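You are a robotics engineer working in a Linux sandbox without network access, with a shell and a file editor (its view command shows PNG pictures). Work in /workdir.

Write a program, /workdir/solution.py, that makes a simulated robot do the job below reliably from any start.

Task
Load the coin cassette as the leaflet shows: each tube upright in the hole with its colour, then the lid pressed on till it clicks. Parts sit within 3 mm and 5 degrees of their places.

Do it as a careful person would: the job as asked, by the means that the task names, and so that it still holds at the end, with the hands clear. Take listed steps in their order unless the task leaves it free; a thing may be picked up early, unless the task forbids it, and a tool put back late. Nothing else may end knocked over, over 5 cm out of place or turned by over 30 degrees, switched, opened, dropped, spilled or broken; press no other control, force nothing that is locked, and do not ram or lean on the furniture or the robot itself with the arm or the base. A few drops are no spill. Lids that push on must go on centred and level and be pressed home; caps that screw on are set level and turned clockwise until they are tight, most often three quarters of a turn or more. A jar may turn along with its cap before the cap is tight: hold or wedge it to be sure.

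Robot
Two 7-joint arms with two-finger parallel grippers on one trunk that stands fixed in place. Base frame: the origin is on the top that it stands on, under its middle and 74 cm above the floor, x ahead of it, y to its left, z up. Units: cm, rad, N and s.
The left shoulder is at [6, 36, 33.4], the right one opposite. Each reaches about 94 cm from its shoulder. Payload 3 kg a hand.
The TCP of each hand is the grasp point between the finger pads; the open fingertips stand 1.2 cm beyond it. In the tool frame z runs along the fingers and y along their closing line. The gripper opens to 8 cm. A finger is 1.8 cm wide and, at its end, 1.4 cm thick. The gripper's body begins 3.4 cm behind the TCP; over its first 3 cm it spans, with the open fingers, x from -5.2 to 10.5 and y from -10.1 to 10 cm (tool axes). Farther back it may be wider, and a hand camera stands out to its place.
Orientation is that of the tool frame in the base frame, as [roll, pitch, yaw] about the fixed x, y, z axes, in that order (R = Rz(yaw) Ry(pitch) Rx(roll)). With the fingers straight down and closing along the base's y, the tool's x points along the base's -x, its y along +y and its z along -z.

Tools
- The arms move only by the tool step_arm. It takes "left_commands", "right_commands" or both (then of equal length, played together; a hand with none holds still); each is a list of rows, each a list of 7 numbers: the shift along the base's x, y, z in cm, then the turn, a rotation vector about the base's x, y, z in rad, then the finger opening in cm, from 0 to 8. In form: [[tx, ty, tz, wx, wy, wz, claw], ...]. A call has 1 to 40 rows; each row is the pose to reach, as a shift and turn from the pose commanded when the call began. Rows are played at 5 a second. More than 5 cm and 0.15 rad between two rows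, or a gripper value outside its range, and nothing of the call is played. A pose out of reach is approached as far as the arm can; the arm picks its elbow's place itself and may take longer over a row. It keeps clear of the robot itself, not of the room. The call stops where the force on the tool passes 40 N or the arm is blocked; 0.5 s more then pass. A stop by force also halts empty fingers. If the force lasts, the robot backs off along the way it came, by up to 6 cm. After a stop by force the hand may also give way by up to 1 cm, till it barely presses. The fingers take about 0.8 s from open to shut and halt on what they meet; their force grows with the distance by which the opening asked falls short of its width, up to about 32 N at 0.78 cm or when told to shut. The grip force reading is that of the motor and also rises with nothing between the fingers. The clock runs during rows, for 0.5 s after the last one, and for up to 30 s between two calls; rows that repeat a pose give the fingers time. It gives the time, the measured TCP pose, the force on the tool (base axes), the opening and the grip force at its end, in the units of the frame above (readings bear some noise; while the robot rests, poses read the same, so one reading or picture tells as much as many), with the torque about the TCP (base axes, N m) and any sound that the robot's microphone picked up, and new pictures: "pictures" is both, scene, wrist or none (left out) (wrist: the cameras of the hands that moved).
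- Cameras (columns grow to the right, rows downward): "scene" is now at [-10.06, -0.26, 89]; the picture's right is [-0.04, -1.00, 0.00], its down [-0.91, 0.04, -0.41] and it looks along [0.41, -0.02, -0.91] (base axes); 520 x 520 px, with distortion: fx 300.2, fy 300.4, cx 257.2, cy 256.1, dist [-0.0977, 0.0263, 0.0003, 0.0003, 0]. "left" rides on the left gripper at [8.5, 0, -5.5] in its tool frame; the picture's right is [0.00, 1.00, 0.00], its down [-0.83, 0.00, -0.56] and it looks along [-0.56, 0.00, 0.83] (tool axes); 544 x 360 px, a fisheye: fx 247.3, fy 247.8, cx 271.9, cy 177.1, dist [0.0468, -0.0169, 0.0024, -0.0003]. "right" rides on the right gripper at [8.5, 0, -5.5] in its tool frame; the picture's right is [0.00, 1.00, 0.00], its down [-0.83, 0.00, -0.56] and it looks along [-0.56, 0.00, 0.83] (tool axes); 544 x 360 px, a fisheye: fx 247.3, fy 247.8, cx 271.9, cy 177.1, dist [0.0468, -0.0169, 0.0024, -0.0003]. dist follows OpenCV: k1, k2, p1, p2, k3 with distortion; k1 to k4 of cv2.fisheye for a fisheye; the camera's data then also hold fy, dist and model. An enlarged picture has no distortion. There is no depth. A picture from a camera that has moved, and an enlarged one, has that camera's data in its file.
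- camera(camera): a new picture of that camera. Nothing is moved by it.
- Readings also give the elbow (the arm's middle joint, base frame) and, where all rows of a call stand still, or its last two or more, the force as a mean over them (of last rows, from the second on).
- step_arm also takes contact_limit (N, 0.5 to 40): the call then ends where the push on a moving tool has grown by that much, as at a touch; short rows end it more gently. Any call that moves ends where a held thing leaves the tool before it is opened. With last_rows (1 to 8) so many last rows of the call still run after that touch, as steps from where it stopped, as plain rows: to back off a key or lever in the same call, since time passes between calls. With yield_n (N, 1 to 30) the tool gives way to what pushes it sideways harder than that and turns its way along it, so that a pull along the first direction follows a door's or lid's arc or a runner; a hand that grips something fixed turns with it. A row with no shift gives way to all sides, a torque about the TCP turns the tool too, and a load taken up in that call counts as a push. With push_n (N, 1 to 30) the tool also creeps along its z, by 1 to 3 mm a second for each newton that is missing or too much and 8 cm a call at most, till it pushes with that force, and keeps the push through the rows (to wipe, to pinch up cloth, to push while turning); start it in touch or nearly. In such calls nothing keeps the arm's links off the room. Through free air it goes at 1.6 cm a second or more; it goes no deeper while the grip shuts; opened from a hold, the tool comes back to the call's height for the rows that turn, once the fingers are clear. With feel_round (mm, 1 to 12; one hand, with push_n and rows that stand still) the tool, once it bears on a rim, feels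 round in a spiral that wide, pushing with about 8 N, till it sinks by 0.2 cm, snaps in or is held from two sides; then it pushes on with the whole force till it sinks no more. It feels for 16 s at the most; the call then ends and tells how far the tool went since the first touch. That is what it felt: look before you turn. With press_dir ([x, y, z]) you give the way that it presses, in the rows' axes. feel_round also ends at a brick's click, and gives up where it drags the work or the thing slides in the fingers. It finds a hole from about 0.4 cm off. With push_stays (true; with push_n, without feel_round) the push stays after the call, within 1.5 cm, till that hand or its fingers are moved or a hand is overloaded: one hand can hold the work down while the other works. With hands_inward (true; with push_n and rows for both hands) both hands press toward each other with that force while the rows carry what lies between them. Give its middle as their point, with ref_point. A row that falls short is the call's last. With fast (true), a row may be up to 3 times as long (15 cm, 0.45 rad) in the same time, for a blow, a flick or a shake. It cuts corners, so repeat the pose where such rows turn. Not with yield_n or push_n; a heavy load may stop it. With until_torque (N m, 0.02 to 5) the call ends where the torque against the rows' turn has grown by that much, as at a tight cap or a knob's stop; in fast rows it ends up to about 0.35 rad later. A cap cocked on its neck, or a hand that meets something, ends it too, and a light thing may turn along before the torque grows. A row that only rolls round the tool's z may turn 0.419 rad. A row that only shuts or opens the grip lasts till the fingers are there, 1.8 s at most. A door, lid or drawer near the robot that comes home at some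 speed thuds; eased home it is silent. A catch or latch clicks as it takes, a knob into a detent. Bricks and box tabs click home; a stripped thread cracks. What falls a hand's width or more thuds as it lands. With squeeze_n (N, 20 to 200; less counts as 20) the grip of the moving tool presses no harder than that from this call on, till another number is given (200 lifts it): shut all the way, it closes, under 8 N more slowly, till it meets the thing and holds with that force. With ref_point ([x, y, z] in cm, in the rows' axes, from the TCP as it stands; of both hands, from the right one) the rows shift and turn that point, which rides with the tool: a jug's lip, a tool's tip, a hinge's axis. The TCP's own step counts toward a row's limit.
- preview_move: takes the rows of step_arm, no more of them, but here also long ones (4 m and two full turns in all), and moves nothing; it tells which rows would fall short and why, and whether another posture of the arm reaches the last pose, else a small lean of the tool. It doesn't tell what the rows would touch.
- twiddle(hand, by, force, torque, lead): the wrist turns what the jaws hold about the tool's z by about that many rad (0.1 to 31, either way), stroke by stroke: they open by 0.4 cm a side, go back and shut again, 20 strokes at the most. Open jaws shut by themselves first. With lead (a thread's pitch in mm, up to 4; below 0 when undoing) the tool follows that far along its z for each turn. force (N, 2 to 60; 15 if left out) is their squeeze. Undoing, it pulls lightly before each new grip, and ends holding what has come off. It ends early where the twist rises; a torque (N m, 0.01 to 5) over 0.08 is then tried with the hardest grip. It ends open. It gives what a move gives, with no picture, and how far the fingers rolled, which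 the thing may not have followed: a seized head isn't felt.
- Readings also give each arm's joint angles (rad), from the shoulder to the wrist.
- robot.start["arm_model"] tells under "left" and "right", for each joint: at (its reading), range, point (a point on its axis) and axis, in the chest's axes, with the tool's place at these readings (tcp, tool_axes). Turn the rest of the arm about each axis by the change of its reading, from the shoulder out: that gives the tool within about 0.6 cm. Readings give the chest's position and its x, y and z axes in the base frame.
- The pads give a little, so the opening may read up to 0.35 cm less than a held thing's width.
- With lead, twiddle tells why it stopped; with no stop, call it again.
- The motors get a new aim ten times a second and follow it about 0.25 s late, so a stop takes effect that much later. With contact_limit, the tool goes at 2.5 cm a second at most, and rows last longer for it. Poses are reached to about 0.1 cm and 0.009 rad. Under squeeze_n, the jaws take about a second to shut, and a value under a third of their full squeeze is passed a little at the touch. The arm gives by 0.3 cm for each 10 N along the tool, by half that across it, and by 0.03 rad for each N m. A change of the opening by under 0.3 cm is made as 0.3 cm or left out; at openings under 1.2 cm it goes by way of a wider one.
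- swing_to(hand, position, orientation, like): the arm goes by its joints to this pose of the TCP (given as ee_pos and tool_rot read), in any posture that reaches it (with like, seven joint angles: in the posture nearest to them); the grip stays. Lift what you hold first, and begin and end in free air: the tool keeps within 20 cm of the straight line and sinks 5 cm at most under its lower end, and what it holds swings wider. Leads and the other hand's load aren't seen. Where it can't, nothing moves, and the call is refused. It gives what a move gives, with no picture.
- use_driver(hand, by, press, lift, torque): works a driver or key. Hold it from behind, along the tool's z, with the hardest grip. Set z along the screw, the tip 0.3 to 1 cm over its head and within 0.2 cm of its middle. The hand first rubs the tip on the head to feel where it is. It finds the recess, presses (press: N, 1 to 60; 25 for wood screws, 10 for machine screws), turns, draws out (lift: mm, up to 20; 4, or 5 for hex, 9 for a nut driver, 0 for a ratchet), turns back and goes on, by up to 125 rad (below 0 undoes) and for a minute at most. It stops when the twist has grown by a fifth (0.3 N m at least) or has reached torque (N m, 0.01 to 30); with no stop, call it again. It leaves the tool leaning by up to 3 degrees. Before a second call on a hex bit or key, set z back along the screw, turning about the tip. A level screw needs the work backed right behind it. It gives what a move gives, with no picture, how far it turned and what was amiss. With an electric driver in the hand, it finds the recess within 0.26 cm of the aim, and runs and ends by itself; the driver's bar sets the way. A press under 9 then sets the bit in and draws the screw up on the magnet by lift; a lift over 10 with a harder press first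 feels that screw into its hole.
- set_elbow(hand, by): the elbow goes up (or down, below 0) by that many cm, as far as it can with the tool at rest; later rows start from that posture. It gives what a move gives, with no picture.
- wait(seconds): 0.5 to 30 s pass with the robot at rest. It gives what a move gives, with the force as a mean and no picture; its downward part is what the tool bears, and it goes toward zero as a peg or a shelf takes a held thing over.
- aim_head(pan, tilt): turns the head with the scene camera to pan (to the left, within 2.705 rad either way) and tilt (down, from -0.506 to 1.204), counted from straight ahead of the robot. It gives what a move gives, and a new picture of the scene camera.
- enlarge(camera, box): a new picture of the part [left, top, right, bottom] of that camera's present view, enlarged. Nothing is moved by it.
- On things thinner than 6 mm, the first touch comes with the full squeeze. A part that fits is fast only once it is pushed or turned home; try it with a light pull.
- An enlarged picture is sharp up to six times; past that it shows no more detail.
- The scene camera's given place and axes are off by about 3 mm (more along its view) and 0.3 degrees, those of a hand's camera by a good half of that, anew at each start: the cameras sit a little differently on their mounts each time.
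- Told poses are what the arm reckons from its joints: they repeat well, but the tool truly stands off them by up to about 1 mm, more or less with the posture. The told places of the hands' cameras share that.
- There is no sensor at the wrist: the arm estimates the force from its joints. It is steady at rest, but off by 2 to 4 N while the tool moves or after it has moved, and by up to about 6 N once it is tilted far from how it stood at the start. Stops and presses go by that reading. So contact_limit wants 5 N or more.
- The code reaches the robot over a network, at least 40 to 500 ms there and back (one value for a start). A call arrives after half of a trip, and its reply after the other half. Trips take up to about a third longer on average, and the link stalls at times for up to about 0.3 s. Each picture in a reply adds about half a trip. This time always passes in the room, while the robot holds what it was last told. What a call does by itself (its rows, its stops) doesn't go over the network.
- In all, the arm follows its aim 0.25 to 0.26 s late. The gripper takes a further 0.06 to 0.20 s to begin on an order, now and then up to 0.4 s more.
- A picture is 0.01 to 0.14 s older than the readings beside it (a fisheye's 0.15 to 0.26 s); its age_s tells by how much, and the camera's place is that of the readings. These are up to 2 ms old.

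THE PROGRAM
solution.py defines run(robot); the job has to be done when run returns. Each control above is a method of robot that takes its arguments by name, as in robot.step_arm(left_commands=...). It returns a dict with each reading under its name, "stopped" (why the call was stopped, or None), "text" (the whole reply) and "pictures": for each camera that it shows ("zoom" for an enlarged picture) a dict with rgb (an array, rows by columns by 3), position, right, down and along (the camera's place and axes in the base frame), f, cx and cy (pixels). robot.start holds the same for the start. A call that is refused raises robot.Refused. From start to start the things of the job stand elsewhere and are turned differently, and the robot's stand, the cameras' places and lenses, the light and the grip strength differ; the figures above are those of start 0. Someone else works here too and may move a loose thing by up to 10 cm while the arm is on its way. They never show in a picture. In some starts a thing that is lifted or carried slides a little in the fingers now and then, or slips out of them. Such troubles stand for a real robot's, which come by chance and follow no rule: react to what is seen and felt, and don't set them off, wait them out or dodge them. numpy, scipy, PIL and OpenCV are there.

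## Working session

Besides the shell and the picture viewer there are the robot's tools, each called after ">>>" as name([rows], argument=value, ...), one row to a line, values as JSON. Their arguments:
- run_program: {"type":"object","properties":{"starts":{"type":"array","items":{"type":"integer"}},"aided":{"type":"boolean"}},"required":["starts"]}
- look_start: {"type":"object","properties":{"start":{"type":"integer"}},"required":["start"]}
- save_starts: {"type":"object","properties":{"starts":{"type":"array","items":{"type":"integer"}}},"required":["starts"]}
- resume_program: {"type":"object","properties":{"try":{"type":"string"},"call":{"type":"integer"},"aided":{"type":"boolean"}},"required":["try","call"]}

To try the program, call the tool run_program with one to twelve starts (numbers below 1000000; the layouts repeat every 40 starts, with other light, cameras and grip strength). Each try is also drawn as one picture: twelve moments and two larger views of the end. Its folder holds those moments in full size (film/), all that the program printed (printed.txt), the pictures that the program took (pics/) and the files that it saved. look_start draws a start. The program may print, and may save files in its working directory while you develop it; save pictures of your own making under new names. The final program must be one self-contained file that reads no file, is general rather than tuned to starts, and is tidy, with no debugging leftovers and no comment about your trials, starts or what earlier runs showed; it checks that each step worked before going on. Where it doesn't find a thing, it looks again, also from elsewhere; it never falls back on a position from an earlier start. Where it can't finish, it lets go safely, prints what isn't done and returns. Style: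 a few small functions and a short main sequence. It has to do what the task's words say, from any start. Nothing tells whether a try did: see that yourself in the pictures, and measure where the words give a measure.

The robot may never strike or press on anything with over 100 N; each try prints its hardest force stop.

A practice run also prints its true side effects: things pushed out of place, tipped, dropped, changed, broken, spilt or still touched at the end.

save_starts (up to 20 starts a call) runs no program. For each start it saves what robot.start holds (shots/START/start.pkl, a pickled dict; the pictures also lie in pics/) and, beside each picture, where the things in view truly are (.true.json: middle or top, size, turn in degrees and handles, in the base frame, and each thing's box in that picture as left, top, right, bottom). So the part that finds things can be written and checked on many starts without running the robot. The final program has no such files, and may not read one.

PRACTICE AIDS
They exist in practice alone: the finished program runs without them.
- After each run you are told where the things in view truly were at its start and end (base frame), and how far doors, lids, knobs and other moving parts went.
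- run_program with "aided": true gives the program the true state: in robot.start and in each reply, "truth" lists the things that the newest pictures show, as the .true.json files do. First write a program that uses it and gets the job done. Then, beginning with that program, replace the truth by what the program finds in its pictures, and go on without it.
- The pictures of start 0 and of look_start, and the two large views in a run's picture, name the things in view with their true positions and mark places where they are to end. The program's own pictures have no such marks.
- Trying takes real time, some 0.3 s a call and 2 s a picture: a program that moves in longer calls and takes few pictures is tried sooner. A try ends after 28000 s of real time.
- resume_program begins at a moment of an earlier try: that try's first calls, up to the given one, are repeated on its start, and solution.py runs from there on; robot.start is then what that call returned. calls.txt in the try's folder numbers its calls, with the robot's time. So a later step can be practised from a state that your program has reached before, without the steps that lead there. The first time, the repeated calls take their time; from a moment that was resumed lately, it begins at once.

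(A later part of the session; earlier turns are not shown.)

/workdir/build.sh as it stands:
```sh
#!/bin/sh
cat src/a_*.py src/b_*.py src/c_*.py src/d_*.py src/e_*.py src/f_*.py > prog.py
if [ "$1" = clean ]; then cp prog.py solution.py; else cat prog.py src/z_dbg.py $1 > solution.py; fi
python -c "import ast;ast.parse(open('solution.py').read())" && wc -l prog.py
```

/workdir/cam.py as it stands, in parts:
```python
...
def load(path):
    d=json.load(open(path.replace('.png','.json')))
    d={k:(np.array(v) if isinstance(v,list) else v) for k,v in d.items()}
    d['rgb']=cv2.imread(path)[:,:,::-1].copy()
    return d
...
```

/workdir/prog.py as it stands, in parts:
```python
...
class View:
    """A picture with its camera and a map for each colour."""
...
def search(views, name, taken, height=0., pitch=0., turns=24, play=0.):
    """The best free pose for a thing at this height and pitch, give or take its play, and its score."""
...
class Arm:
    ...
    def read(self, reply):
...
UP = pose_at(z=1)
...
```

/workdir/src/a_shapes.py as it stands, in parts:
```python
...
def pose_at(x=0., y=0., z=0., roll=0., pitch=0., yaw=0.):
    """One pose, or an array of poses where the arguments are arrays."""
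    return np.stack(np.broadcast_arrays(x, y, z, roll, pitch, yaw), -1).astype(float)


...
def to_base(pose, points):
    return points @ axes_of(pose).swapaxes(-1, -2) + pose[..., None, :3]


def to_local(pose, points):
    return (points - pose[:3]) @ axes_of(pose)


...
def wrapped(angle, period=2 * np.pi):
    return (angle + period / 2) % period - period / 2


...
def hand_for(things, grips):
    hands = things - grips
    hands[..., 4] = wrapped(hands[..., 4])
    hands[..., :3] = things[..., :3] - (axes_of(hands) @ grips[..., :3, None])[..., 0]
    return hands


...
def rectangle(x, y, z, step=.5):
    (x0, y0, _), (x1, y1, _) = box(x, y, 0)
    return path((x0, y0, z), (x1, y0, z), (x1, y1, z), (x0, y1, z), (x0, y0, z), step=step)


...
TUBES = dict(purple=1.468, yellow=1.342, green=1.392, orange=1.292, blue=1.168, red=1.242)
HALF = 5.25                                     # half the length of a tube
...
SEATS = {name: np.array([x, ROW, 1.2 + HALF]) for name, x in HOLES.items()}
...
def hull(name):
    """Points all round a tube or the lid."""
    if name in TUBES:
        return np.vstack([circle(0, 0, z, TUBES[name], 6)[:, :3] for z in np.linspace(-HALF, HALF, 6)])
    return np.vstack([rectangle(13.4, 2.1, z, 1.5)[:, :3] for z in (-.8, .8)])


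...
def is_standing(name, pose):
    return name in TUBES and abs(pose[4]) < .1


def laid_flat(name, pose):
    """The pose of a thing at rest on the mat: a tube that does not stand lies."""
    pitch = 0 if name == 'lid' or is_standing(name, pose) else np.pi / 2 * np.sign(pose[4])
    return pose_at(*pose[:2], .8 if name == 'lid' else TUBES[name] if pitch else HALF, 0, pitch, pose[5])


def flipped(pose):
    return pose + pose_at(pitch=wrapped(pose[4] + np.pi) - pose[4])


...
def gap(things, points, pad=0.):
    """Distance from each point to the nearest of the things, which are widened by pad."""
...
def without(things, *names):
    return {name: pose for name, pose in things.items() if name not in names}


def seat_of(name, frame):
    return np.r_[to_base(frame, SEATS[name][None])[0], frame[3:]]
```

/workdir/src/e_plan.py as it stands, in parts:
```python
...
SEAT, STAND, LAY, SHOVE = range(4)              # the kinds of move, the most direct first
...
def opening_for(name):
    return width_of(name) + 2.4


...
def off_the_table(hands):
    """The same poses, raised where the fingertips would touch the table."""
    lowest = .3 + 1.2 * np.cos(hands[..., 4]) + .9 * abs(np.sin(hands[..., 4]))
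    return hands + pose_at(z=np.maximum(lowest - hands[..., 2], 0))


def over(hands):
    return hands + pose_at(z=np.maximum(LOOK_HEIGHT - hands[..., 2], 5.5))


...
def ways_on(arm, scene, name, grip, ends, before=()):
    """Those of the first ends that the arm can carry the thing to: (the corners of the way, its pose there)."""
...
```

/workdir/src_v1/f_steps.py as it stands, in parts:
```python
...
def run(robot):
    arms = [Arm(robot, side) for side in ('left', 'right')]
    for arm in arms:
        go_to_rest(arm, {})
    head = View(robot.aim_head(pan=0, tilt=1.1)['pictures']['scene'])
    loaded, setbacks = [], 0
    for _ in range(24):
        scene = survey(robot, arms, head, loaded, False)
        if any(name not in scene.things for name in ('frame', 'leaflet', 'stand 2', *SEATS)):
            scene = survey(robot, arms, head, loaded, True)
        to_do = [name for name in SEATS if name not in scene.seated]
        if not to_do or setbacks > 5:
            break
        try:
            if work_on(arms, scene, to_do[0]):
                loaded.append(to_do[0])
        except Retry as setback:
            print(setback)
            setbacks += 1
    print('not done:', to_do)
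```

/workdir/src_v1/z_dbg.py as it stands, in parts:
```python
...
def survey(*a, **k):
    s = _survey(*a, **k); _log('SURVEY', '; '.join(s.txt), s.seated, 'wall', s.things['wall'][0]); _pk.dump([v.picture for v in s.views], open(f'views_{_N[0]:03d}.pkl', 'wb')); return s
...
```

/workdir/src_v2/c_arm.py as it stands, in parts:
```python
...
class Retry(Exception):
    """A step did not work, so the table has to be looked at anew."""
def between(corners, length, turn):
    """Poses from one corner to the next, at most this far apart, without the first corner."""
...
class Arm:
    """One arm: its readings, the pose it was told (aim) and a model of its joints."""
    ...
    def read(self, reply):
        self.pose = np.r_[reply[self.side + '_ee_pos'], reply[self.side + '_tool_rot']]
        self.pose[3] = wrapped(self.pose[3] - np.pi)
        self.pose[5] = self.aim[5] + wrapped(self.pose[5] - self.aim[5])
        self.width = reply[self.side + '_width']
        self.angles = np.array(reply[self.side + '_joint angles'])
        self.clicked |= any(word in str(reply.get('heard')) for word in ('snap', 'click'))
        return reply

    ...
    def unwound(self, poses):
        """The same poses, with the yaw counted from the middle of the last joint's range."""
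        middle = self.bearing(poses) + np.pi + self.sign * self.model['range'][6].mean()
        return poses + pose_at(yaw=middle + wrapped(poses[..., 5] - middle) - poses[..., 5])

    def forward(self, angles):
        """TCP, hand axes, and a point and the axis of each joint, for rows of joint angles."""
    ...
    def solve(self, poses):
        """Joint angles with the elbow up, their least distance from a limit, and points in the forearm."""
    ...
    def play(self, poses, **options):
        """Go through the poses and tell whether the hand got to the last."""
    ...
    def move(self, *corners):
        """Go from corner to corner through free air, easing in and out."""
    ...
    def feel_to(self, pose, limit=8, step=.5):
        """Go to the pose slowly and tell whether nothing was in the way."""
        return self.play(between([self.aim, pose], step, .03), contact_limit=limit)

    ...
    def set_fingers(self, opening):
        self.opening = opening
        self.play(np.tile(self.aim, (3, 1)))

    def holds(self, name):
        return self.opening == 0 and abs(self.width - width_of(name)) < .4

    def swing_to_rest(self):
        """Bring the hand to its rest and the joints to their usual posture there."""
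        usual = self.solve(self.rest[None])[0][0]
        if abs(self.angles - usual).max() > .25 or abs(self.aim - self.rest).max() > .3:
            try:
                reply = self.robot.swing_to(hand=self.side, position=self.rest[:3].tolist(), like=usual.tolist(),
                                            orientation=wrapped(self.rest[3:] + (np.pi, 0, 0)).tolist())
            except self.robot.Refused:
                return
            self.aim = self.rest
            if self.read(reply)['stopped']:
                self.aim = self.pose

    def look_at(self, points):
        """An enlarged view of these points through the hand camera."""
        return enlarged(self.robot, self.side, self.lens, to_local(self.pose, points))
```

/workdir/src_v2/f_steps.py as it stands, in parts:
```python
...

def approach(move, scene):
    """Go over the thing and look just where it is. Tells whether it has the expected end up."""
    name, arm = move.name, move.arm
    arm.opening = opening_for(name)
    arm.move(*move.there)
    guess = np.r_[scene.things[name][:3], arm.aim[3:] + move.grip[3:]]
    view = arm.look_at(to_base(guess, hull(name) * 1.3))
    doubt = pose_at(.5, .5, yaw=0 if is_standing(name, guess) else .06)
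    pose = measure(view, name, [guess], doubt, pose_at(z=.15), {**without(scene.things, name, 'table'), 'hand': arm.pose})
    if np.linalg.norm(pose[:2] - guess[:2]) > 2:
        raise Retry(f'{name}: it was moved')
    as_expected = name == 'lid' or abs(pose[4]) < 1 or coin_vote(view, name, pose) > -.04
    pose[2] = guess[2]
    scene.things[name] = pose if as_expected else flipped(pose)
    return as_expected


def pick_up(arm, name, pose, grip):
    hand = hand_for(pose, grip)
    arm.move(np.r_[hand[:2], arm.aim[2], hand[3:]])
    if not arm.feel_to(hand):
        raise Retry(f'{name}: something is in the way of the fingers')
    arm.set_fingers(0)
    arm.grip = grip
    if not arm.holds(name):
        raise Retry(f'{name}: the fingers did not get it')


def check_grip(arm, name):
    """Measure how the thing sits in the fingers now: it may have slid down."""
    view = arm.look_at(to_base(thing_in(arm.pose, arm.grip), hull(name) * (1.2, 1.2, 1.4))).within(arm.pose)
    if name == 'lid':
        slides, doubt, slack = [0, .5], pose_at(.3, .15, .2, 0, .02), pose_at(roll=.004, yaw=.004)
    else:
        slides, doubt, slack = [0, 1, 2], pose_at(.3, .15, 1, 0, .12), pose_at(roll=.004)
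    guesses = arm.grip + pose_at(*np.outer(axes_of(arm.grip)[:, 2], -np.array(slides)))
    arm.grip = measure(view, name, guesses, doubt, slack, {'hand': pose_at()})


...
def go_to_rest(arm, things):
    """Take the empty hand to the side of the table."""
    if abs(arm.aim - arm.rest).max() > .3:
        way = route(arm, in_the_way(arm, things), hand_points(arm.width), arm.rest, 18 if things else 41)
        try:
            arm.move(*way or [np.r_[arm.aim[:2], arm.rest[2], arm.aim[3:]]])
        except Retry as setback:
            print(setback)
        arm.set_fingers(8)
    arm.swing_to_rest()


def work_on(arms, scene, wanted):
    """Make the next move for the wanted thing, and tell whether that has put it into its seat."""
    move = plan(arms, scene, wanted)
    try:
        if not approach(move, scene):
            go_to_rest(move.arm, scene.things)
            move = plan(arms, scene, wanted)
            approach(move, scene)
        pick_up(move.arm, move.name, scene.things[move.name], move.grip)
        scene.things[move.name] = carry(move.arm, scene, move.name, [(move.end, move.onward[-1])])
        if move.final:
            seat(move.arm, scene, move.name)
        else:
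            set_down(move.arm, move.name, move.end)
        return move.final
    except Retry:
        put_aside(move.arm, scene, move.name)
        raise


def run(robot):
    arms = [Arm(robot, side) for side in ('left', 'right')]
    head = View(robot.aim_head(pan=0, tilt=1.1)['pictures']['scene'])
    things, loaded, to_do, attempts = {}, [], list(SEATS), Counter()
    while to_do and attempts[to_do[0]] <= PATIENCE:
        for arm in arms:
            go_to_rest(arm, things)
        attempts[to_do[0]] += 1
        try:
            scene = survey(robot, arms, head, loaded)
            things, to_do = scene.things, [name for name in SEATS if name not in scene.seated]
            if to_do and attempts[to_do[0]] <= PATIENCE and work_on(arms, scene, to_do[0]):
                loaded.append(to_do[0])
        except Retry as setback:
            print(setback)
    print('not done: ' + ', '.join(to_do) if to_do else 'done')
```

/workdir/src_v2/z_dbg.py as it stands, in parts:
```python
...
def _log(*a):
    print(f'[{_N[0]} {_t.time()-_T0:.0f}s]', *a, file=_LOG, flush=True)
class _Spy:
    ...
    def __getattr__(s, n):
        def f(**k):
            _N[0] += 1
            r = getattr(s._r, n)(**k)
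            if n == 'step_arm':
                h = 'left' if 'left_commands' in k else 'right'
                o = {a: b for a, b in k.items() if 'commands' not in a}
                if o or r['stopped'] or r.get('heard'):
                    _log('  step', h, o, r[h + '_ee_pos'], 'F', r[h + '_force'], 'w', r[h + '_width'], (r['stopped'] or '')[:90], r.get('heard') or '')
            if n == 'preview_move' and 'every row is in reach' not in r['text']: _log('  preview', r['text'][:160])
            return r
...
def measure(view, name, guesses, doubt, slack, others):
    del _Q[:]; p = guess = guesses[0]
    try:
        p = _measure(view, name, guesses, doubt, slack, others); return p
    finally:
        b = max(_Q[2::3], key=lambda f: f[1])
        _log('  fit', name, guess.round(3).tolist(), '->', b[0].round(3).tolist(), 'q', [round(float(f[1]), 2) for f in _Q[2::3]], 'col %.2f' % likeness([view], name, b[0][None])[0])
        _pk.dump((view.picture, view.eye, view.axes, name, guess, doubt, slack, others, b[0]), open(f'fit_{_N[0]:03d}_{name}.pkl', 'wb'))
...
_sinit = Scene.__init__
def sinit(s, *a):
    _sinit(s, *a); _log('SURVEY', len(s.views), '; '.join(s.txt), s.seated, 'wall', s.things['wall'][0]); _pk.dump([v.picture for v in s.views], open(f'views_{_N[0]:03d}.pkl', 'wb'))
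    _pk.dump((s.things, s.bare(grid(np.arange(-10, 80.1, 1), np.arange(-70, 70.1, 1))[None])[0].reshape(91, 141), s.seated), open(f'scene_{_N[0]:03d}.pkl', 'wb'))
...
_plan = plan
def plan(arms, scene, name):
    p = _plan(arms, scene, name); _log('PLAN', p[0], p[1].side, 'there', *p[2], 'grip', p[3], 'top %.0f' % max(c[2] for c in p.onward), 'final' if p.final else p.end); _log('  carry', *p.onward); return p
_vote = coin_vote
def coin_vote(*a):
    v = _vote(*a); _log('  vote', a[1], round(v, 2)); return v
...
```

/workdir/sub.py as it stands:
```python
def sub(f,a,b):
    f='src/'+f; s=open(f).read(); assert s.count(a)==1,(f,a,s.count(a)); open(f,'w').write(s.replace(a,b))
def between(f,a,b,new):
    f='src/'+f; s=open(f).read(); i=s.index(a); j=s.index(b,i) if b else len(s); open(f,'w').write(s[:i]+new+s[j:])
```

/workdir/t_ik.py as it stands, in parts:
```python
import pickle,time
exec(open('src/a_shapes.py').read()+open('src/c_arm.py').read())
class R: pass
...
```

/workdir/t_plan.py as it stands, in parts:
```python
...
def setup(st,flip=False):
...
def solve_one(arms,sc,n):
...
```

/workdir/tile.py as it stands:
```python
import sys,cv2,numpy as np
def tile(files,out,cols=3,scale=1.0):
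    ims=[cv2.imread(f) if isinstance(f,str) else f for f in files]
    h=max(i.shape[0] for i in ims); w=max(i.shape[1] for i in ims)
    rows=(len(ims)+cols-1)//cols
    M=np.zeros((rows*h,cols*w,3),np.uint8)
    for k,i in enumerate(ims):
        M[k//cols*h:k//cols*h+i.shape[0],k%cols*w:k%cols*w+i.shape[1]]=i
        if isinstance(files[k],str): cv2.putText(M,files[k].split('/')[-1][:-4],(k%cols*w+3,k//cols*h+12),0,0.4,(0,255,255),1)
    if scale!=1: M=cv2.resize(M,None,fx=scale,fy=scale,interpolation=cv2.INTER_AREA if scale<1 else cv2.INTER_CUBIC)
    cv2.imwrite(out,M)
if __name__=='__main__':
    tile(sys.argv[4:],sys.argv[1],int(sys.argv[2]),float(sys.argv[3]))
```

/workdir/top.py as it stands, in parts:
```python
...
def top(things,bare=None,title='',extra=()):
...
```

```bash
cd /workdir && cat > slips.py <<'E'
import re,sys,numpy as np
for d in sys.argv[1:]:
    L=open(d+'/log.txt').read().split('\n'); T={}
    try: T={int(m[0]):float(m[1]) for m in re.findall(r'^\s*(\d+)\D+?t[ =]*([\d.]+)',open(d+'/calls.txt').read(),re.M)}
    except: pass
    for i,l in enumerate(L):
        if 'PLAN' in l: name=l.split()[3]; pl=l; p0=re.findall(r'\[([^\]]*)\] grip',l)[0].split()[:2]
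        if 'SURVEY' in l: fr=re.search(r'frame \S+ (\([^)]*\))',l).group(1)
        if ' step ' in l and re.search('left the|slip|no longer|lost',l):
            pos=re.search(r'\} (\[[^\]]*\])',l).group(1); nx=next((x for x in L[i:] if 'SURVEY' in x),'')
            m=re.search(name+r' \S+ (\([^)]*\))',nx)
            print(d[5:],l.split()[0],name,'from',p0,'slip at',pos,'->',m and m.group(1),'frame',fr,'final' in pl or 'SEAT' in pl)
E
grep -h ' step ' runs/01[67]_*/log.txt | sed -E 's/.* w [0-9.]+ //; s/[0-9.]+/N/g' | sort | uniq -c | sort -rn | head -8; python slips.py runs/01[3-7]_*; head -5 runs/017_start8/calls.txt
```

```text
    401  
     37 stopped in row N (left hand): the force on the tool changed by as much as was asked; the  
     25 stopped in row N (right hand): the force on the tool changed by as much as was asked; the 
      6 stopped in row N (right hand): the held thing left the tool; the commanded pose is now the 
      5 stopped in row N (left hand): the held thing left the tool; the commanded pose is now the  
      4 stopped in row N (left hand): the force on the tool changed by as much as was asked; the  snap
      3 stopped in row N (right hand): the held thing left the tool; the commanded pose is now th 
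      3 stopped in row N (right hand): the force on the tool changed by as much as was asked; the snap
016_start13 [53 purple from ['23.51', '7.43'] slip at [26.8, 8.72, 13.99] -> (31.3,20.3,1.5 p90 y115) frame (41.2,-1.7,0.0 p0 y265) False
016_start14 [137 purple from ['36.21', '-39.9'] slip at [36.01, -35.96, 7.79] -> (36.3,-36.1,1.5 p-90 y-0) frame (36.7,9.6,0.0 p0 y263) False
016_start14 [323 purple from ['40.35', '-36.64'] slip at [39.32, -36.36, 13.48] -> (36.5,-31.7,1.5 p-90 y301) frame (36.7,9.7,0.0 p0 y263) False
016_start14 [495 blue from ['38.34', '-12.4'] slip at [38.9, -12.23, 20.04] -> (38.4,-12.5,6.0 p0 y0) frame (36.7,9.7,0.0 p0 y262) True
016_start14 [611 lid from ['17.71', '3.67'] slip at [24.27, 8.36, 16.44] -> (21.2,6.7,0.8 p0 y82) frame (36.7,9.7,0.0 p0 y262) True
016_start24 [26 purple from ['47.51', '-30.78'] slip at [45.34, -27.29, 23.04] -> (56.2,-52.7,1.5 p-90 y29) frame (37.8,-7.2,0.0 p0 y269) True
016_start24 [46 purple from ['53.74', '-53.98'] slip at [49.25, -46.87, 11.4] -> (47.6,-47.8,1.5 p-90 y-7) frame (37.8,-7.1,0.0 p0 y268) False
016_start24 [182 yellow from ['36.55', '25.16'] slip at [36.34, 25.87, 9.57] -> (39.6,23.8,1.3 p90 y148) frame (37.8,-7.1,0.0 p0 y269) False
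016_start24 [348 yellow from ['39.09', '39.4'] slip at [39.18, 39.29, 14.03] -> (39.0,39.7,5.2 p0 y0) frame (37.8,-7.1,0.0 p0 y269) True
016_start24 [369 yellow from ['39.04', '39.66'] slip at [31.54, -0.65, 17.95] -> (28.0,4.8,1.3 p90 y173) frame (37.8,-7.2,0.0 p0 y268) True
016_start4 [258 orange from ['50.9', '39.1'] slip at [50.9, 39.07, 13.98] -> (51.0,39.1,5.2 p0 y0) frame (32.1,-8.6,0.0 p0 y265) True
016_start4 [378 red from ['38.88', '39.1'] slip at [39.33, 24.23, 17.42] -> (39.8,37.7,1.2 p90 y86) frame (32.1,-8.6,0.0 p0 y265) True
016_start4 [426 red from ['35.97', '39.05'] slip at [36.18, 38.98, 14.06] -> None frame (32.1,-8.6,0.0 p0 y265) True
017_start12 [128 yellow from ['24.02', '5.94'] slip at [27.61, 11.56, 13.83] -> (27.1,10.6,5.2 p0 y0) frame (37.1,10.1,0.0 p0 y274) True
017_start12 [310 red from ['39.78', '39.67'] slip at [39.7, 39.54, 14.98] -> (39.8,39.5,6.0 p0 y0) frame (37.1,10.2,0.0 p0 y275) True
017_start12 [338 red from ['39.78', '39.5'] slip at [39.92, 39.53, 15.01] -> (39.8,39.7,6.0 p0 y0) frame (37.1,10.1,0.0 p0 y275) True
017_start8 [85 purple from ['50.69', '-45.18'] slip at [33.12, -2.88, 15.01] -> (44.8,-3.2,1.5 p90 y314) frame (34.8,-9.0,0.0 p0 y256) True
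1 1.4 s aim_head
2 1.5 s preview_move
3 3.2 s step_arm
4 8.2 s step_arm
5 9.4 s step_arm
```

```bash
cd /workdir && export OMP_NUM_THREADS=1 && cat > t_mc.py <<'E'
from t_plan import *
def sample(seed):
    rng=np.random.default_rng(seed); st=int(rng.choice(sorted(C))); arms,sc=setup(st); names=list(SEATS); k=rng.integers(7); n=names[k]
    if any(x not in sc.things for x in names): return sample(seed+100000)
    for m in names[:k]: sc.things[m]=seat_of(m,sc.things['frame']); sc.seated.append(m)
    look=to_base(sc.things['frame'],(SEATS[n]-(0,8,0))[None])[0]
    for _ in range(1000):
        u=min(1,rng.random()*1.3); p=sc.things[n][:2]*(1-u)+look[:2]*u+rng.normal(size=2)*(3 if n=='lid' else 7)
        yaw=rng.random()*6.28 if n!='lid' else sc.things[n][5]+u*wrapped(sc.things['frame'][5]-sc.things[n][5],np.pi)+rng.normal()*.2
        pose=laid_flat(n,pose_at(*p,0,0,np.pi/2,yaw)); o=to_base(pose,hull(n))
        if gap(without(sc.things,n,'table'),o).min()>-.05 and p[0]>0: sc.things[n]=pose; return st,arms,sc,n
if __name__=='__main__':
    for seed in (range(int(sys.argv[1]),int(sys.argv[2])) if len(sys.argv)==3 and int(sys.argv[2])-int(sys.argv[1])>5 else map(int,sys.argv[1:])):
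        st,arms,sc,n=sample(seed); T=time.time(); loc=to_local(sc.things['frame'],sc.things[n][None,:3])[0]; a=np.degrees(wrapped(sc.things[n][5]-sc.things['frame'][5],np.pi))
        print(seed,st,f'({loc[0]:.0f},{loc[1]:.0f},{a:.0f}d)',solve_one(arms,sc,n),f'{time.time()-T:.0f}s',flush=True)
E
(timeout 570 python t_mc.py 0 70 > v/1.txt 2>&1 & timeout 570 python t_mc.py 70 140 > v/2.txt 2>&1; wait; cat v/1.txt v/2.txt | wc -l; cat v/1.txt v/2.txt | grep -e '\*\*' -e SHOVE -e Error)
```

```text
125
4 15 (-0,9,8d) lLSHOVE([ 30 -10]>[ 30 -23]) lLz15(g30 [ 30 -23]) lLz20  11s
7 27 (12,-10,18d) **blue FAIL [ 20.6 -26.2   1.9]  3s
11 2 (28,7,30d) **purple FAIL [ 48.2 -24.5   2.2]  6s
13 25 (1,-7,-3d) **lid FAIL [ 32.6 -10.5   4.9]  6s
14 3 (3,11,-25d) **red FAIL [ 44.7 -11.5   4.1]  6s
21 6 (-7,-7,-9d) **red FAIL [38.1  7.8  4.5]  9s
22 16 (6,-18,73d) **green FAIL [ 16.1 -23.8   2.9]  3s
24 8 (21,-10,-53d) **green FAIL [ 20.3 -27.4   3.5]  3s
32 25 (-18,-8,-36d) **yellow FAIL [26.8  8.5  4.3]  3s
38 5 (9,8,13d) **orange FAIL [20.5 -2.9  1.4]  9s
39 29 (-7,9,0d) **orange FAIL [40.7 -4.8  1.9]  5s
41 14 (-1,-8,-15d) **lid FAIL [29.1 12.2  4.3]  7s
45 27 (12,-6,-10d) **blue FAIL [ 23.6 -26.6   4.5]  5s
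55 29 (20,1,-82d) **red FAIL [ 40.  -33.3   0.4]  6s
57 1 (26,-12,26d) **blue FAIL [ 22.6 -32.6   1.8]  2s
72 27 (-13,12,-13d) **red FAIL [41.6 -1.2  4.5]  7s
74 4 (-0,-9,-4d) **lid FAIL [23.1 -7.4  1.4]  14s
77 1 (11,9,36d) **red FAIL [ 46.6 -22.3   2. ]  5s
84 14 (-7,6,-1d) **red FAIL [43.2 15.8  1.4]  6s
93 29 (-2,-5,2d) **lid FAIL [ 28.1 -14.4   5. ]  3s
97 3 (20,-2,-13d) **blue FAIL [ 27.8 -26.    1.1]  2s
98 7 (-1,-10,5d) **lid FAIL [26.9 -7.3  3.1]  5s
103 12 (28,8,34d) **green FAIL [ 46.9 -16.7   5.4]  5s
104 15 (28,-9,-8d) **red FAIL [50.  16.3  4.5]  7s
105 6 (15,-5,32d) bRSHOVE([ 39 -14]>[35 -7]) bRz18(g-55 [36 -8]) bLz15  7s
109 12 (-17,0,-79d) **orange FAIL [36.  27.5  3.4]  9s
110 13 (3,-8,14d) lLSHOVE([33 -4]>[ 34 -11]) lRz15(g15 [ 34 -11]) lRz20  8s
111 10 (-26,3,1d) **yellow FAIL [29.1 20.4  1.6]  8s
116 5 (-2,-9,44d) **yellow FAIL [ 33.  -19.8   2. ]  2s
118 8 (6,-6,4d) **lid FAIL [ 27.9 -13.2   4.5]  2s
119 9 (1,-11,4d) lLSHOVE([31 -1]>[30  6]) lRz12(g30 [31  6]) lLz20  4s
121 5 (-10,-13,10d) **blue FAIL [ 33.6 -28.6   4.5]  6s
129 12 (20,1,5d) **green FAIL [39.8 -9.7  4.9]  1s
131 10 (26,-8,-5d) **blue FAIL [ 16.5 -31.2   1.4]  3s
132 24 (-8,-19,32d) **purple FAIL [18.8  1.3  5.3]  4s
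```

```bash
cd /workdir && export OMP_NUM_THREADS=1 && cat > mcview.py <<'E'
from t_mc import *
import top as TP
from tile import tile
ims=[]
for seed in map(int,sys.argv[1:]):
    st,arms,sc,n=sample(seed); p=sc.things[n]; im=TP.top(sc.things,None,'',[to_base(p,hull(n))]); im=cv2.copyMakeBorder(im,100,100,100,100,cv2.BORDER_CONSTANT,value=(255,255,255))
    u,v=int((70-p[1])*4)+100,int((80-p[0])*4)+100; im=im[v-100:v+100,u-100:u+100].copy(); cv2.putText(im,str(seed),(4,16),0,.6,(0,0,200)); cv2.rectangle(im,(0,0),(199,199),0); ims.append(im)
tile(ims,'v/a.png',8)
E
python mcview.py $(cat v/1.txt v/2.txt | grep '\*\*' | cut -d' ' -f1)
```

```text
(no output)
```

View /workdir/v/a.png

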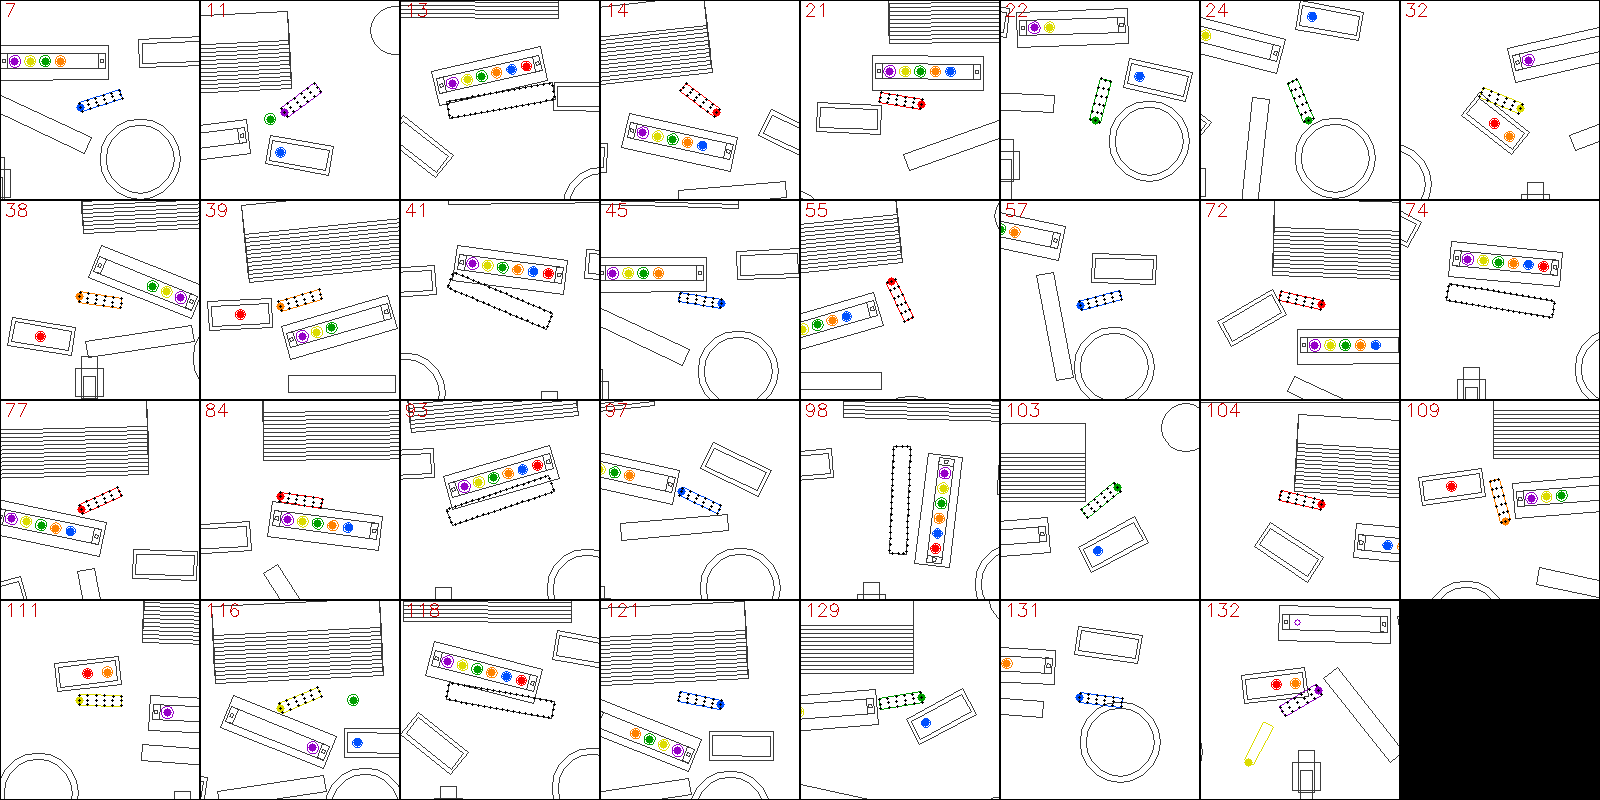

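```bash
cd /workdir && export OMP_NUM_THREADS=1
python - <<'E'
from sub import *
between('f_steps.py','def approach(','def check_grip(','''def approach(move, scene):
    """Go over the thing and look just where it is. Tells whether the move still fits it."""
    name, arm = move.name, move.arm
    arm.opening = opening_for(name, move.grip)
    arm.move(*move.there)
    arm.raise_elbow()
    guess = np.r_[scene.things[name][:3], arm.aim[3:] + move.grip[3:]]
    view = arm.look_at(to_base(guess, hull(name) * 1.3))
    doubt = pose_at(.5, .5, yaw=0 if is_standing(name, guess) else .06)
    pose = measure(view, name, [guess], doubt, pose_at(z=.15), {**without(scene.things, name, 'table'), 'hand': arm.pose})
    if np.linalg.norm(pose[:2] - guess[:2]) > 2:
        raise Retry(f'{name}: it was moved')
    as_expected = name == 'lid' or abs(pose[4]) < 1 or coin_vote(view, name, pose) > -.04
    pose[2] = guess[2]
    scene.things[name] = pose if as_expected else flipped(pose)
    hand = hand_for(pose, move.grip)
    return as_expected and any(ways_on(arm, scene, name, move.grip, [(move.end, move.onward[-1])], [over(hand), hand]))


def pick_up(arm, name, pose, grip):
    hand = hand_for(pose, grip)
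    arm.move(over(hand))
    if not arm.feel_to(hand):
        raise Retry(f'{name}: something is in the way of the fingers')
    arm.set_fingers(0)
    arm.grip = grip
    if not arm.holds(name):
        raise Retry(f'{name}: the fingers did not get it')


''')
sub('f_steps.py','opening_for(name, move.grip)','opening_for(name)')
sub('f_steps.py','if move.final:','if move.kind == SEAT:')
sub('f_steps.py','return move.final','return move.kind == SEAT')
sub('f_steps.py','survey(robot, arms, head, loaded)','survey(robot, arms, head, loaded, False)')
sub('c_arm.py',"        self.angles = np.array(reply[self.side + '_joint angles'])\n","        self.angles, self.elbow = np.array(reply[self.side + '_joint angles']), reply[self.side + '_elbow']\n")
between('c_arm.py','    def swing_to_rest(','        if abs(self.angles - usual)','''    def raise_elbow(self):
        """Undo the sinking of the elbow that comes with long moves."""
        usual = self.forward(self.solve(self.aim[None])[0])[2][0, 3]
        if self.elbow[2] < usual[2] - 1:
            self.read(self.robot.set_elbow(hand=self.side, by=min(usual[2] - self.elbow[2], 20)))

    def swing_to_rest(self):
        """Bring the hand to its rest and the joints to their usual posture there, if they are far from it."""
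        usual = self.solve(self.rest[None])[0][0]
''')
sub('c_arm.py',"abs(self.angles - usual).max() > .25","abs(self.angles - usual).max() > 1")
sub('f_steps.py',"    arm.swing_to_rest()","    arm.raise_elbow()\n    arm.swing_to_rest()")
sub('z_dbg.py',"p = _plan(arms, scene, name); _log('PLAN', p[0], p[1].side, 'there', *p[2], 'grip', p[3], 'top %.0f' % max(c[2] for c in p.onward), 'final' if p.final else p.end)","p = _plan(arms, scene, name); _log('PLAN', p.name, p.arm.side, 'there', *p.there, 'grip', p.grip, 'top %.0f' % max(c[2] for c in p.onward), 'SEAT STAND LAY SHOVE'.split()[p.kind], p.end[[0, 1, 5]] if p.kind else '')")
sub('z_dbg.py',"_sinit(s, *a); _log('SURVEY', len(s.views), '; '.join(s.txt), s.seated, 'wall', s.things['wall'][0]);","_sinit(s, *a); _log('SURVEY', len(s.views), '; '.join(s.txt), s.seated, 'wall', s.things.get('wall', [0])[0]);")
sub('z_dbg.py',"            if n == 'preview_move'","            if n in ('set_elbow', 'swing_to'): _log('  ' + n, k['hand'], round(k.get('by', 0), 1), r[k['hand'] + '_elbow'], np.round(r[k['hand'] + '_joint angles'], 1).tolist(), (r['stopped'] or '')[:90])\n            if n == 'preview_move'")
E
cat > src/x_push.py <<'E'

def _exp(robot):
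    arms = [Arm(robot, side) for side in ('left', 'right')]
    head = View(robot.aim_head(pan=0, tilt=1.1)['pictures']['scene'])
    for arm in arms: go_to_rest(arm, {})
    scene = survey(robot, arms, head, [], False)
    arm = arms[0]; name = 'yellow'; r = TUBES[name]; home = np.array([42., 38])
    def see(name, h, pitch):
        views = []
        for dx in (0, 10):
            arm.move(np.r_[arm.aim[:2], 26, arm.aim[3:]], arm.unwound(pose_at(home[0] - 6 + dx, home[1], 26, 0, 0, np.pi)))
            views.append(View(robot.camera(camera='left')['pictures']['left']))
        p, s = search(views, name, {}, h, pitch, 36); _log('SEE', name, p[:2], round(np.degrees(p[5]) % 180), round(s, 1)); return p
    def go(hand):
        hand = arm.unwound(hand); arm.move(hand + pose_at(z=26 - hand[2]), hand + 6 * UP); arm.feel_to(hand); return hand
    def toward(yaw, period): return np.pi + wrapped(yaw - np.pi, period)
    def lay_home(p, name):
        arm.opening = 8.; h = go(off_the_table(pose_at(*p[:2], 0, 0, 0, toward(p[5], np.pi)))); arm.set_fingers(0); arm.move(h + 14 * UP)
        t = arm.unwound(pose_at(*home, h[2], 0, 0, np.pi)); arm.move(t + 14 * UP, t + UP); arm.feel_to(t); arm.set_fingers(8)
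    # lay the standing tube down
    p = scene.things[name]; hand = arm.unwound(pose_at(*p[:2], 7, 0, -.8, np.pi)); hand = arm.unwound(hand)
    arm.opening = 6.; arm.move(np.r_[hand[:2], 35, hand[3:]], hand + 10 * UP); arm.feel_to(hand); arm.set_fingers(0); arm.move(hand + 14 * UP)
    t = arm.unwound(pose_at(*home, 20, 0, .3, np.pi)); arm.move(t); arm.feel_to(t - 17 * UP, 6); arm.set_fingers(8)
    for delta in (30, 45, 52):
        p = see(name, r, np.pi / 2); arm.opening = 8.
        h = go(off_the_table(pose_at(*p[:2], 0, 0, 0, toward(p[5] + np.radians(delta), np.pi)))); arm.set_fingers(0); _log('SKEW', delta, 'width', arm.width)
        try:
            arm.move(h + 8 * UP); _log('  lifted', arm.width); t = np.r_[home, h[2:]]; arm.move(t + 8 * UP, t + UP); arm.feel_to(t)
        except Retry: pass
        arm.set_fingers(8)
    for label, turn, side, length, fy in (('axial', 0, 0, 12, 1), ('axial flat', 0, 0, 12, 0), ('across', 1, 0, 6, 0), ('end', 1, 4, 6, 0), ('end', 1, 4, 9, 1)):
        lay_home(see(name, r, np.pi / 2), name); p = see(name, r, np.pi / 2); arm.set_fingers(0)
        a = toward(p[5], np.pi); hd = a + np.pi + turn * np.pi / 2; way = pose_at(np.cos(hd), np.sin(hd)); ax = pose_at(np.cos(a), np.sin(a))
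        h = go(off_the_table(pose_at(*p[:2], 0, 0, 0, toward(hd + fy * np.pi / 2, np.pi)) + side * ax - ((r if turn else HALF) + 2.7) * way))
        ok = arm.feel_to(h + (length + 1.3) * way, 15); _log('PUSH', label, way[:2], ok)
    see(name, r, np.pi / 2)
    # press and drag
    lay_home(see(name, r, np.pi / 2), name); p = see(name, r, np.pi / 2); arm.set_fingers(3)
    h = go(pose_at(*p[:2], 2 * r + 1.6, 0, 0, toward(p[5] + np.pi / 2, np.pi))); a = toward(p[5], np.pi); way = -pose_at(np.cos(a), np.sin(a))
    arm.play(between([arm.aim] * 2 + [arm.aim + 10 * way], .5, 1), push_n=10, press_dir=[0, 0, -1]); arm.aim = arm.pose; _log('DRAG tube', way[:2]); see(name, r, np.pi / 2)
    p = scene.things['lid']; arm.set_fingers(0); home[:] = p[:2] + (8, 0)
    p = see('lid', .8, 0); h = go(pose_at(*p[:2], 3.2, 0, 0, np.pi * 1.0)); way = pose_at(0, 1)
    arm.play(np.tile(arm.aim, (6, 1)), push_n=10, press_dir=[0, 0, -1]); arm.aim = arm.pose
    arm.play(between([arm.aim] * 2 + [arm.aim + 8 * way], .5, 1), push_n=10, press_dir=[0, 0, -1]); arm.aim = arm.pose; _log('DRAG lid', way[:2]); see('lid', .8, 0)
def run(robot): _exp(_Spy(robot)); _log('END')
E
./build.sh src/x_push.py; python - <<'E'
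import pickle,numpy as np
np.set_printoptions(precision=1,suppress=True,linewidth=200)
C=pickle.load(open('/workdir/scenes.pkl','rb'))
for s in sorted(C):
    T=C[s][0]; print(s,*[f'{n}{T[n][[0,1]]}' for n in('yellow','lid','stand 1','frame') if n in T], 'left edge',max(np.flatnonzero(C[s][1][50]))-70)
E
```

```text
1080 prog.py
0 yellow[22.3 12.6] lid[19.4 -5.7] stand 1[ 24.5 -28.1] frame[40.4 -0.5] left edge 60
1 yellow[34.1  9.1] lid[ 16.1 -21.2] stand 1[22.1  4.3] frame[39.7 -9.3] left edge 49
2 yellow[23.   8.8] lid[ 17.6 -11.3] stand 1[ 34.4 -24.1] frame[37.4  2.4] left edge 60
3 yellow[20.2 13.6] lid[ 21.2 -19.6] stand 1[30.5 19.7] frame[34.1 -6.4] left edge 55
4 yellow[51.4 12.8] lid[13.1 -4.1] stand 1[43.3 21.2] frame[32.2 -8.7] left edge 50
5 yellow[28.  17.6] lid[ 10.1 -12.7] stand 1[11.4 11.8] frame[ 25.  -14.3] left edge 45
6 yellow[16.3  1.7] lid[27.1 -6.2] stand 1[33.6 20.8] frame[45.  1.] left edge 50
7 yellow[41.3 -4.8] lid[24.2 12.3] stand 1[35.6 17.6] frame[ 24.3 -16.9] left edge 50
8 yellow[39.5 14.7] lid[  7.6 -16.1] stand 1[17.2  3.3] frame[34.9 -9. ] left edge 52
9 yellow[24.5 31. ] lid[18.6  2.9] stand 1[ 41.7 -27.4] frame[41.3 -0.6] left edge 60
10 yellow[27.4 17.5] lid[15.1 -3.4] stand 1[35.8 23.4] frame[25.3 -5.8] left edge 56
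11 yellow[28.  17.9] lid[ 19.3 -17.3] stand 1[36.5 30.1] frame[41.6  0.1] left edge 59
12 yellow[19.4 23.8] lid[14.4  4.9] stand 1[ 35.8 -19.8] frame[37.1 10.1] left edge 69
13 yellow[19.4 21.7] lid[ 20.5 -10.2] stand 1[ 33.2 -30.7] frame[41.3 -1.7] left edge 60
14 yellow[37.5 48.8] lid[14.8 16.2] stand 1[33.8 36.4] frame[36.7  9.7] left edge 70
15 yellow[17. 14.] lid[17.4 -9.8] stand 1[36.9 19.2] frame[ 38.5 -11.1] left edge 50
16 yellow[34.7 25.2] lid[15.9  1.2] stand 1[36.5  7.2] frame[ 34.2 -16.8] left edge 45
23 yellow[41.6 27.1] lid[ 17.6 -10.1] stand 1[26.4 14.4] frame[ 38.8 -11.8] left edge 60
24 yellow[ 8.1 11.9] lid[ 15.2 -14.5] stand 1[22.6  7.8] frame[37.8 -7.2] left edge 50
25 yellow[18.1 26.6] lid[ 21. -22.] stand 1[21.   9.8] frame[38.7 -7.7] left edge 54
27 yellow[23.5 24.5] lid[ 15.  -10.9] stand 1[37.2 11. ] frame[ 30.1 -14.2] left edge 50
29 yellow[22.4  3.2] lid[ 19.7 -15.2] stand 1[37.1 10.2] frame[ 33.9 -14.6] left edge 49
```

```bash
cd /workdir && sed -i 's/home = np.array(\[42., 38\])/home = np.array([52., 36])/; s/hd = a + np.pi + turn/hd = a + np.pi - turn/' src/x_push.py && ./build.sh src/x_push.py
```

```text
1080 prog.py
```

>>> run_program(starts=[6])

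```text
start 6: the program crashed; ended at 445 s after 200 calls; force stops 0; side effects: none; picture: runs/019_start6/film.png
truly, at the start (base frame, cm): cassette frame middle [45.0, 0.9, 6.4], turned -90.0 degrees; two euro tube middle [22.0, -36.0, 5.3], turned -65.0 degrees; one euro tube middle [16.2, 1.2, 5.3], turned -172.0 degrees; twenty cent tube middle [33.6, 16.1, 6.0], turned -64.0 degrees; ten cent tube middle [45.0, -28.0, 6.0], turned -91.0 degrees; five cent tube middle [33.7, 20.9, 6.0], turned -75.0 degrees; cassette lid middle [27.2, -6.6, 0.8], turned -70.0 degrees; leaflet middle [61.9, -9.9, 13.3], turned -90.0 degrees; tube stand middle [33.7, 20.9, 1.4], turned -92.0 degrees; tube stand middle [45.7, -32.7, 1.4], turned -82.0 degrees
truly, at the end (base frame, cm): cassette frame middle [45.0, 0.9, 6.4], turned -90.0 degrees; two euro tube middle [22.0, -36.0, 5.3], turned -65.0 degrees; one euro tube middle [53.0, 31.4, 1.4], turned 140.0 degrees; fifty cent tube middle [16.7, -45.2, 5.3], turned -159.0 degrees; twenty cent tube middle [33.6, 16.1, 6.0], turned -64.0 degrees; ten cent tube middle [45.0, -28.0, 6.0], turned -91.0 degrees; five cent tube middle [33.7, 20.9, 6.0], turned -75.0 degrees; cassette lid middle [27.2, -6.6, 0.8], turned -70.0 degrees; tube stand middle [33.7, 20.9, 1.4], turned -92.0 degrees; leaflet middle [61.9, -9.9, 13.3], turned -90.0 degrees
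Traceback (most recent call last):
  File "solution.py", line 1180, in run
    def run(robot): _exp(_Spy(robot)); _log('END')
                    ~~~~^^^^^^^^^^^^^
  File "solution.py", line 1173, in _exp
    lay_home(see(name, r, np.pi / 2), name); p = see(name, r, np.pi / 2); arm.set_fingers(3)
    ~~~~~~~~^^^^^^^^^^^^^^^^^^^^^^^^^^^^^^^
  File "solution.py", line 1153, in lay_home
    arm.opening = 8.; h = go(off_the_table(pose_at(*p[:2], 0, 0, 0, toward(p[5], np.pi)))); arm.set_fingers(0); arm.move(h + 14 * UP)
                                                                                                                ~~~~~~~~^^^^^^^^^^^^^
  File "solution.py", line 512, in move
    raise Retry(f'the {self.side} hand did not get where it was sent')
<run_path>.Retry: the left hand did not get where it was sent
```

```bash
cd /workdir && grep -v "contact_limit': 8}.*  $" runs/019_start6/log.txt | grep -v SURVEY | cut -c1-190 | sed -E 's/ [0-9]+s\]/]/; s/stopped in row [0-9]* \(left hand\)//'
```

```text
[6]   set_elbow left 6.9 [-2.8, 34.11, 64.81] [-0.5, -0.5, -0.3, 2.3, -0.1, 1.4, -2.4] 
[11]   set_elbow right 10.1 [-2.79, -34.1, 64.8] [-0.5, -0.5, -0.3, 2.3, -0.1, 1.4, -2.4] 
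[22]   step left {'contact_limit': 6} [52.02, 36.0, 11.19] F [-0.1, -0.9, -1.4] w 2.65  
[23]   step left {'contact_limit': 6} [51.98, 35.99, 4.28] F [-0.5, -1.4, -3.7] w 2.65 : the force on the tool changed by as much as was asked; the  
[29] SEE yellow [54.39 35.78] 0 1.9
[33] SKEW 30 width 2.61
[34]   lifted 2.61
[43] SEE yellow [52.35 35.76] 30 1.9
[47] SKEW 45 width 2.61
[48]   lifted 2.61
[57] SEE yellow [52.28 35.72] 74 1.9
[61] SKEW 52 width 2.61
[62]   lifted 2.61
[71] SEE yellow [52.49 35.65] 126 1.9
[85] SEE yellow [55.12 41.9 ] 120 1.9
[90]   step left {'contact_limit': 15} [57.74, 37.27, 1.57] F [-0.9, 1.6, 1.3] w 0.0  
[90] PUSH axial [ 0.5  -0.86] True
[95] SEE yellow [61.33 30.78] 118 1.8
[109] SEE yellow [51.89 35.8 ] 0 1.9
[114]   step left {'contact_limit': 15} [57.23, 35.8, 1.47] F [-2.5, -0.6, 0.0] w 0.0  
[114] PUSH axial flat [1. 0.] True
[119] SEE yellow [63.38 35.7 ] 178 1.8
[127]   step left {'contact_limit': 8} [51.93, 35.96, 1.72] F [0.0, 0.0, -2.6] w 2.59 : the force on the tool changed by as much as was asked; the c 
[133] SEE yellow [52.41 35.76] 0 1.9
[138]   step left {'contact_limit': 15} [52.37, 32.51, 1.48] F [0.1, 0.9, 0.7] w 0.0  
[138] PUSH across [ 0. -1.] True
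[143] SEE yellow [52.41 30.08] 180 1.9
[157] SEE yellow [52.01 36.01] 0 1.9
[162]   step left {'contact_limit': 15} [48.03, 32.76, 1.45] F [-0.9, 0.8, 0.2] w 0.0  
[162] PUSH end [ 0.01 -1.  ] True
[167] SEE yellow [53.73 30.31] 25 1.9
[181] SEE yellow [51.95 36.44] 179 1.9
[186]   step left {'contact_limit': 15} [47.88, 30.26, 1.46] F [0.2, 1.4, 0.2] w 0.0  
[186] PUSH end [-0.01 -1.  ] True
[191] SEE yellow [53.04 31.53] 53 1.8
[195] SEE yellow [53.01 31.6 ] 51 1.8
[200]   step left {} [52.97, 31.66, 15.4] F [-0.1, 0.1, -1.0] w 0.0 : the held thing left the tool; the commanded pose is now the  thud
[200] RETRY the left hand did not get where it was sent
```

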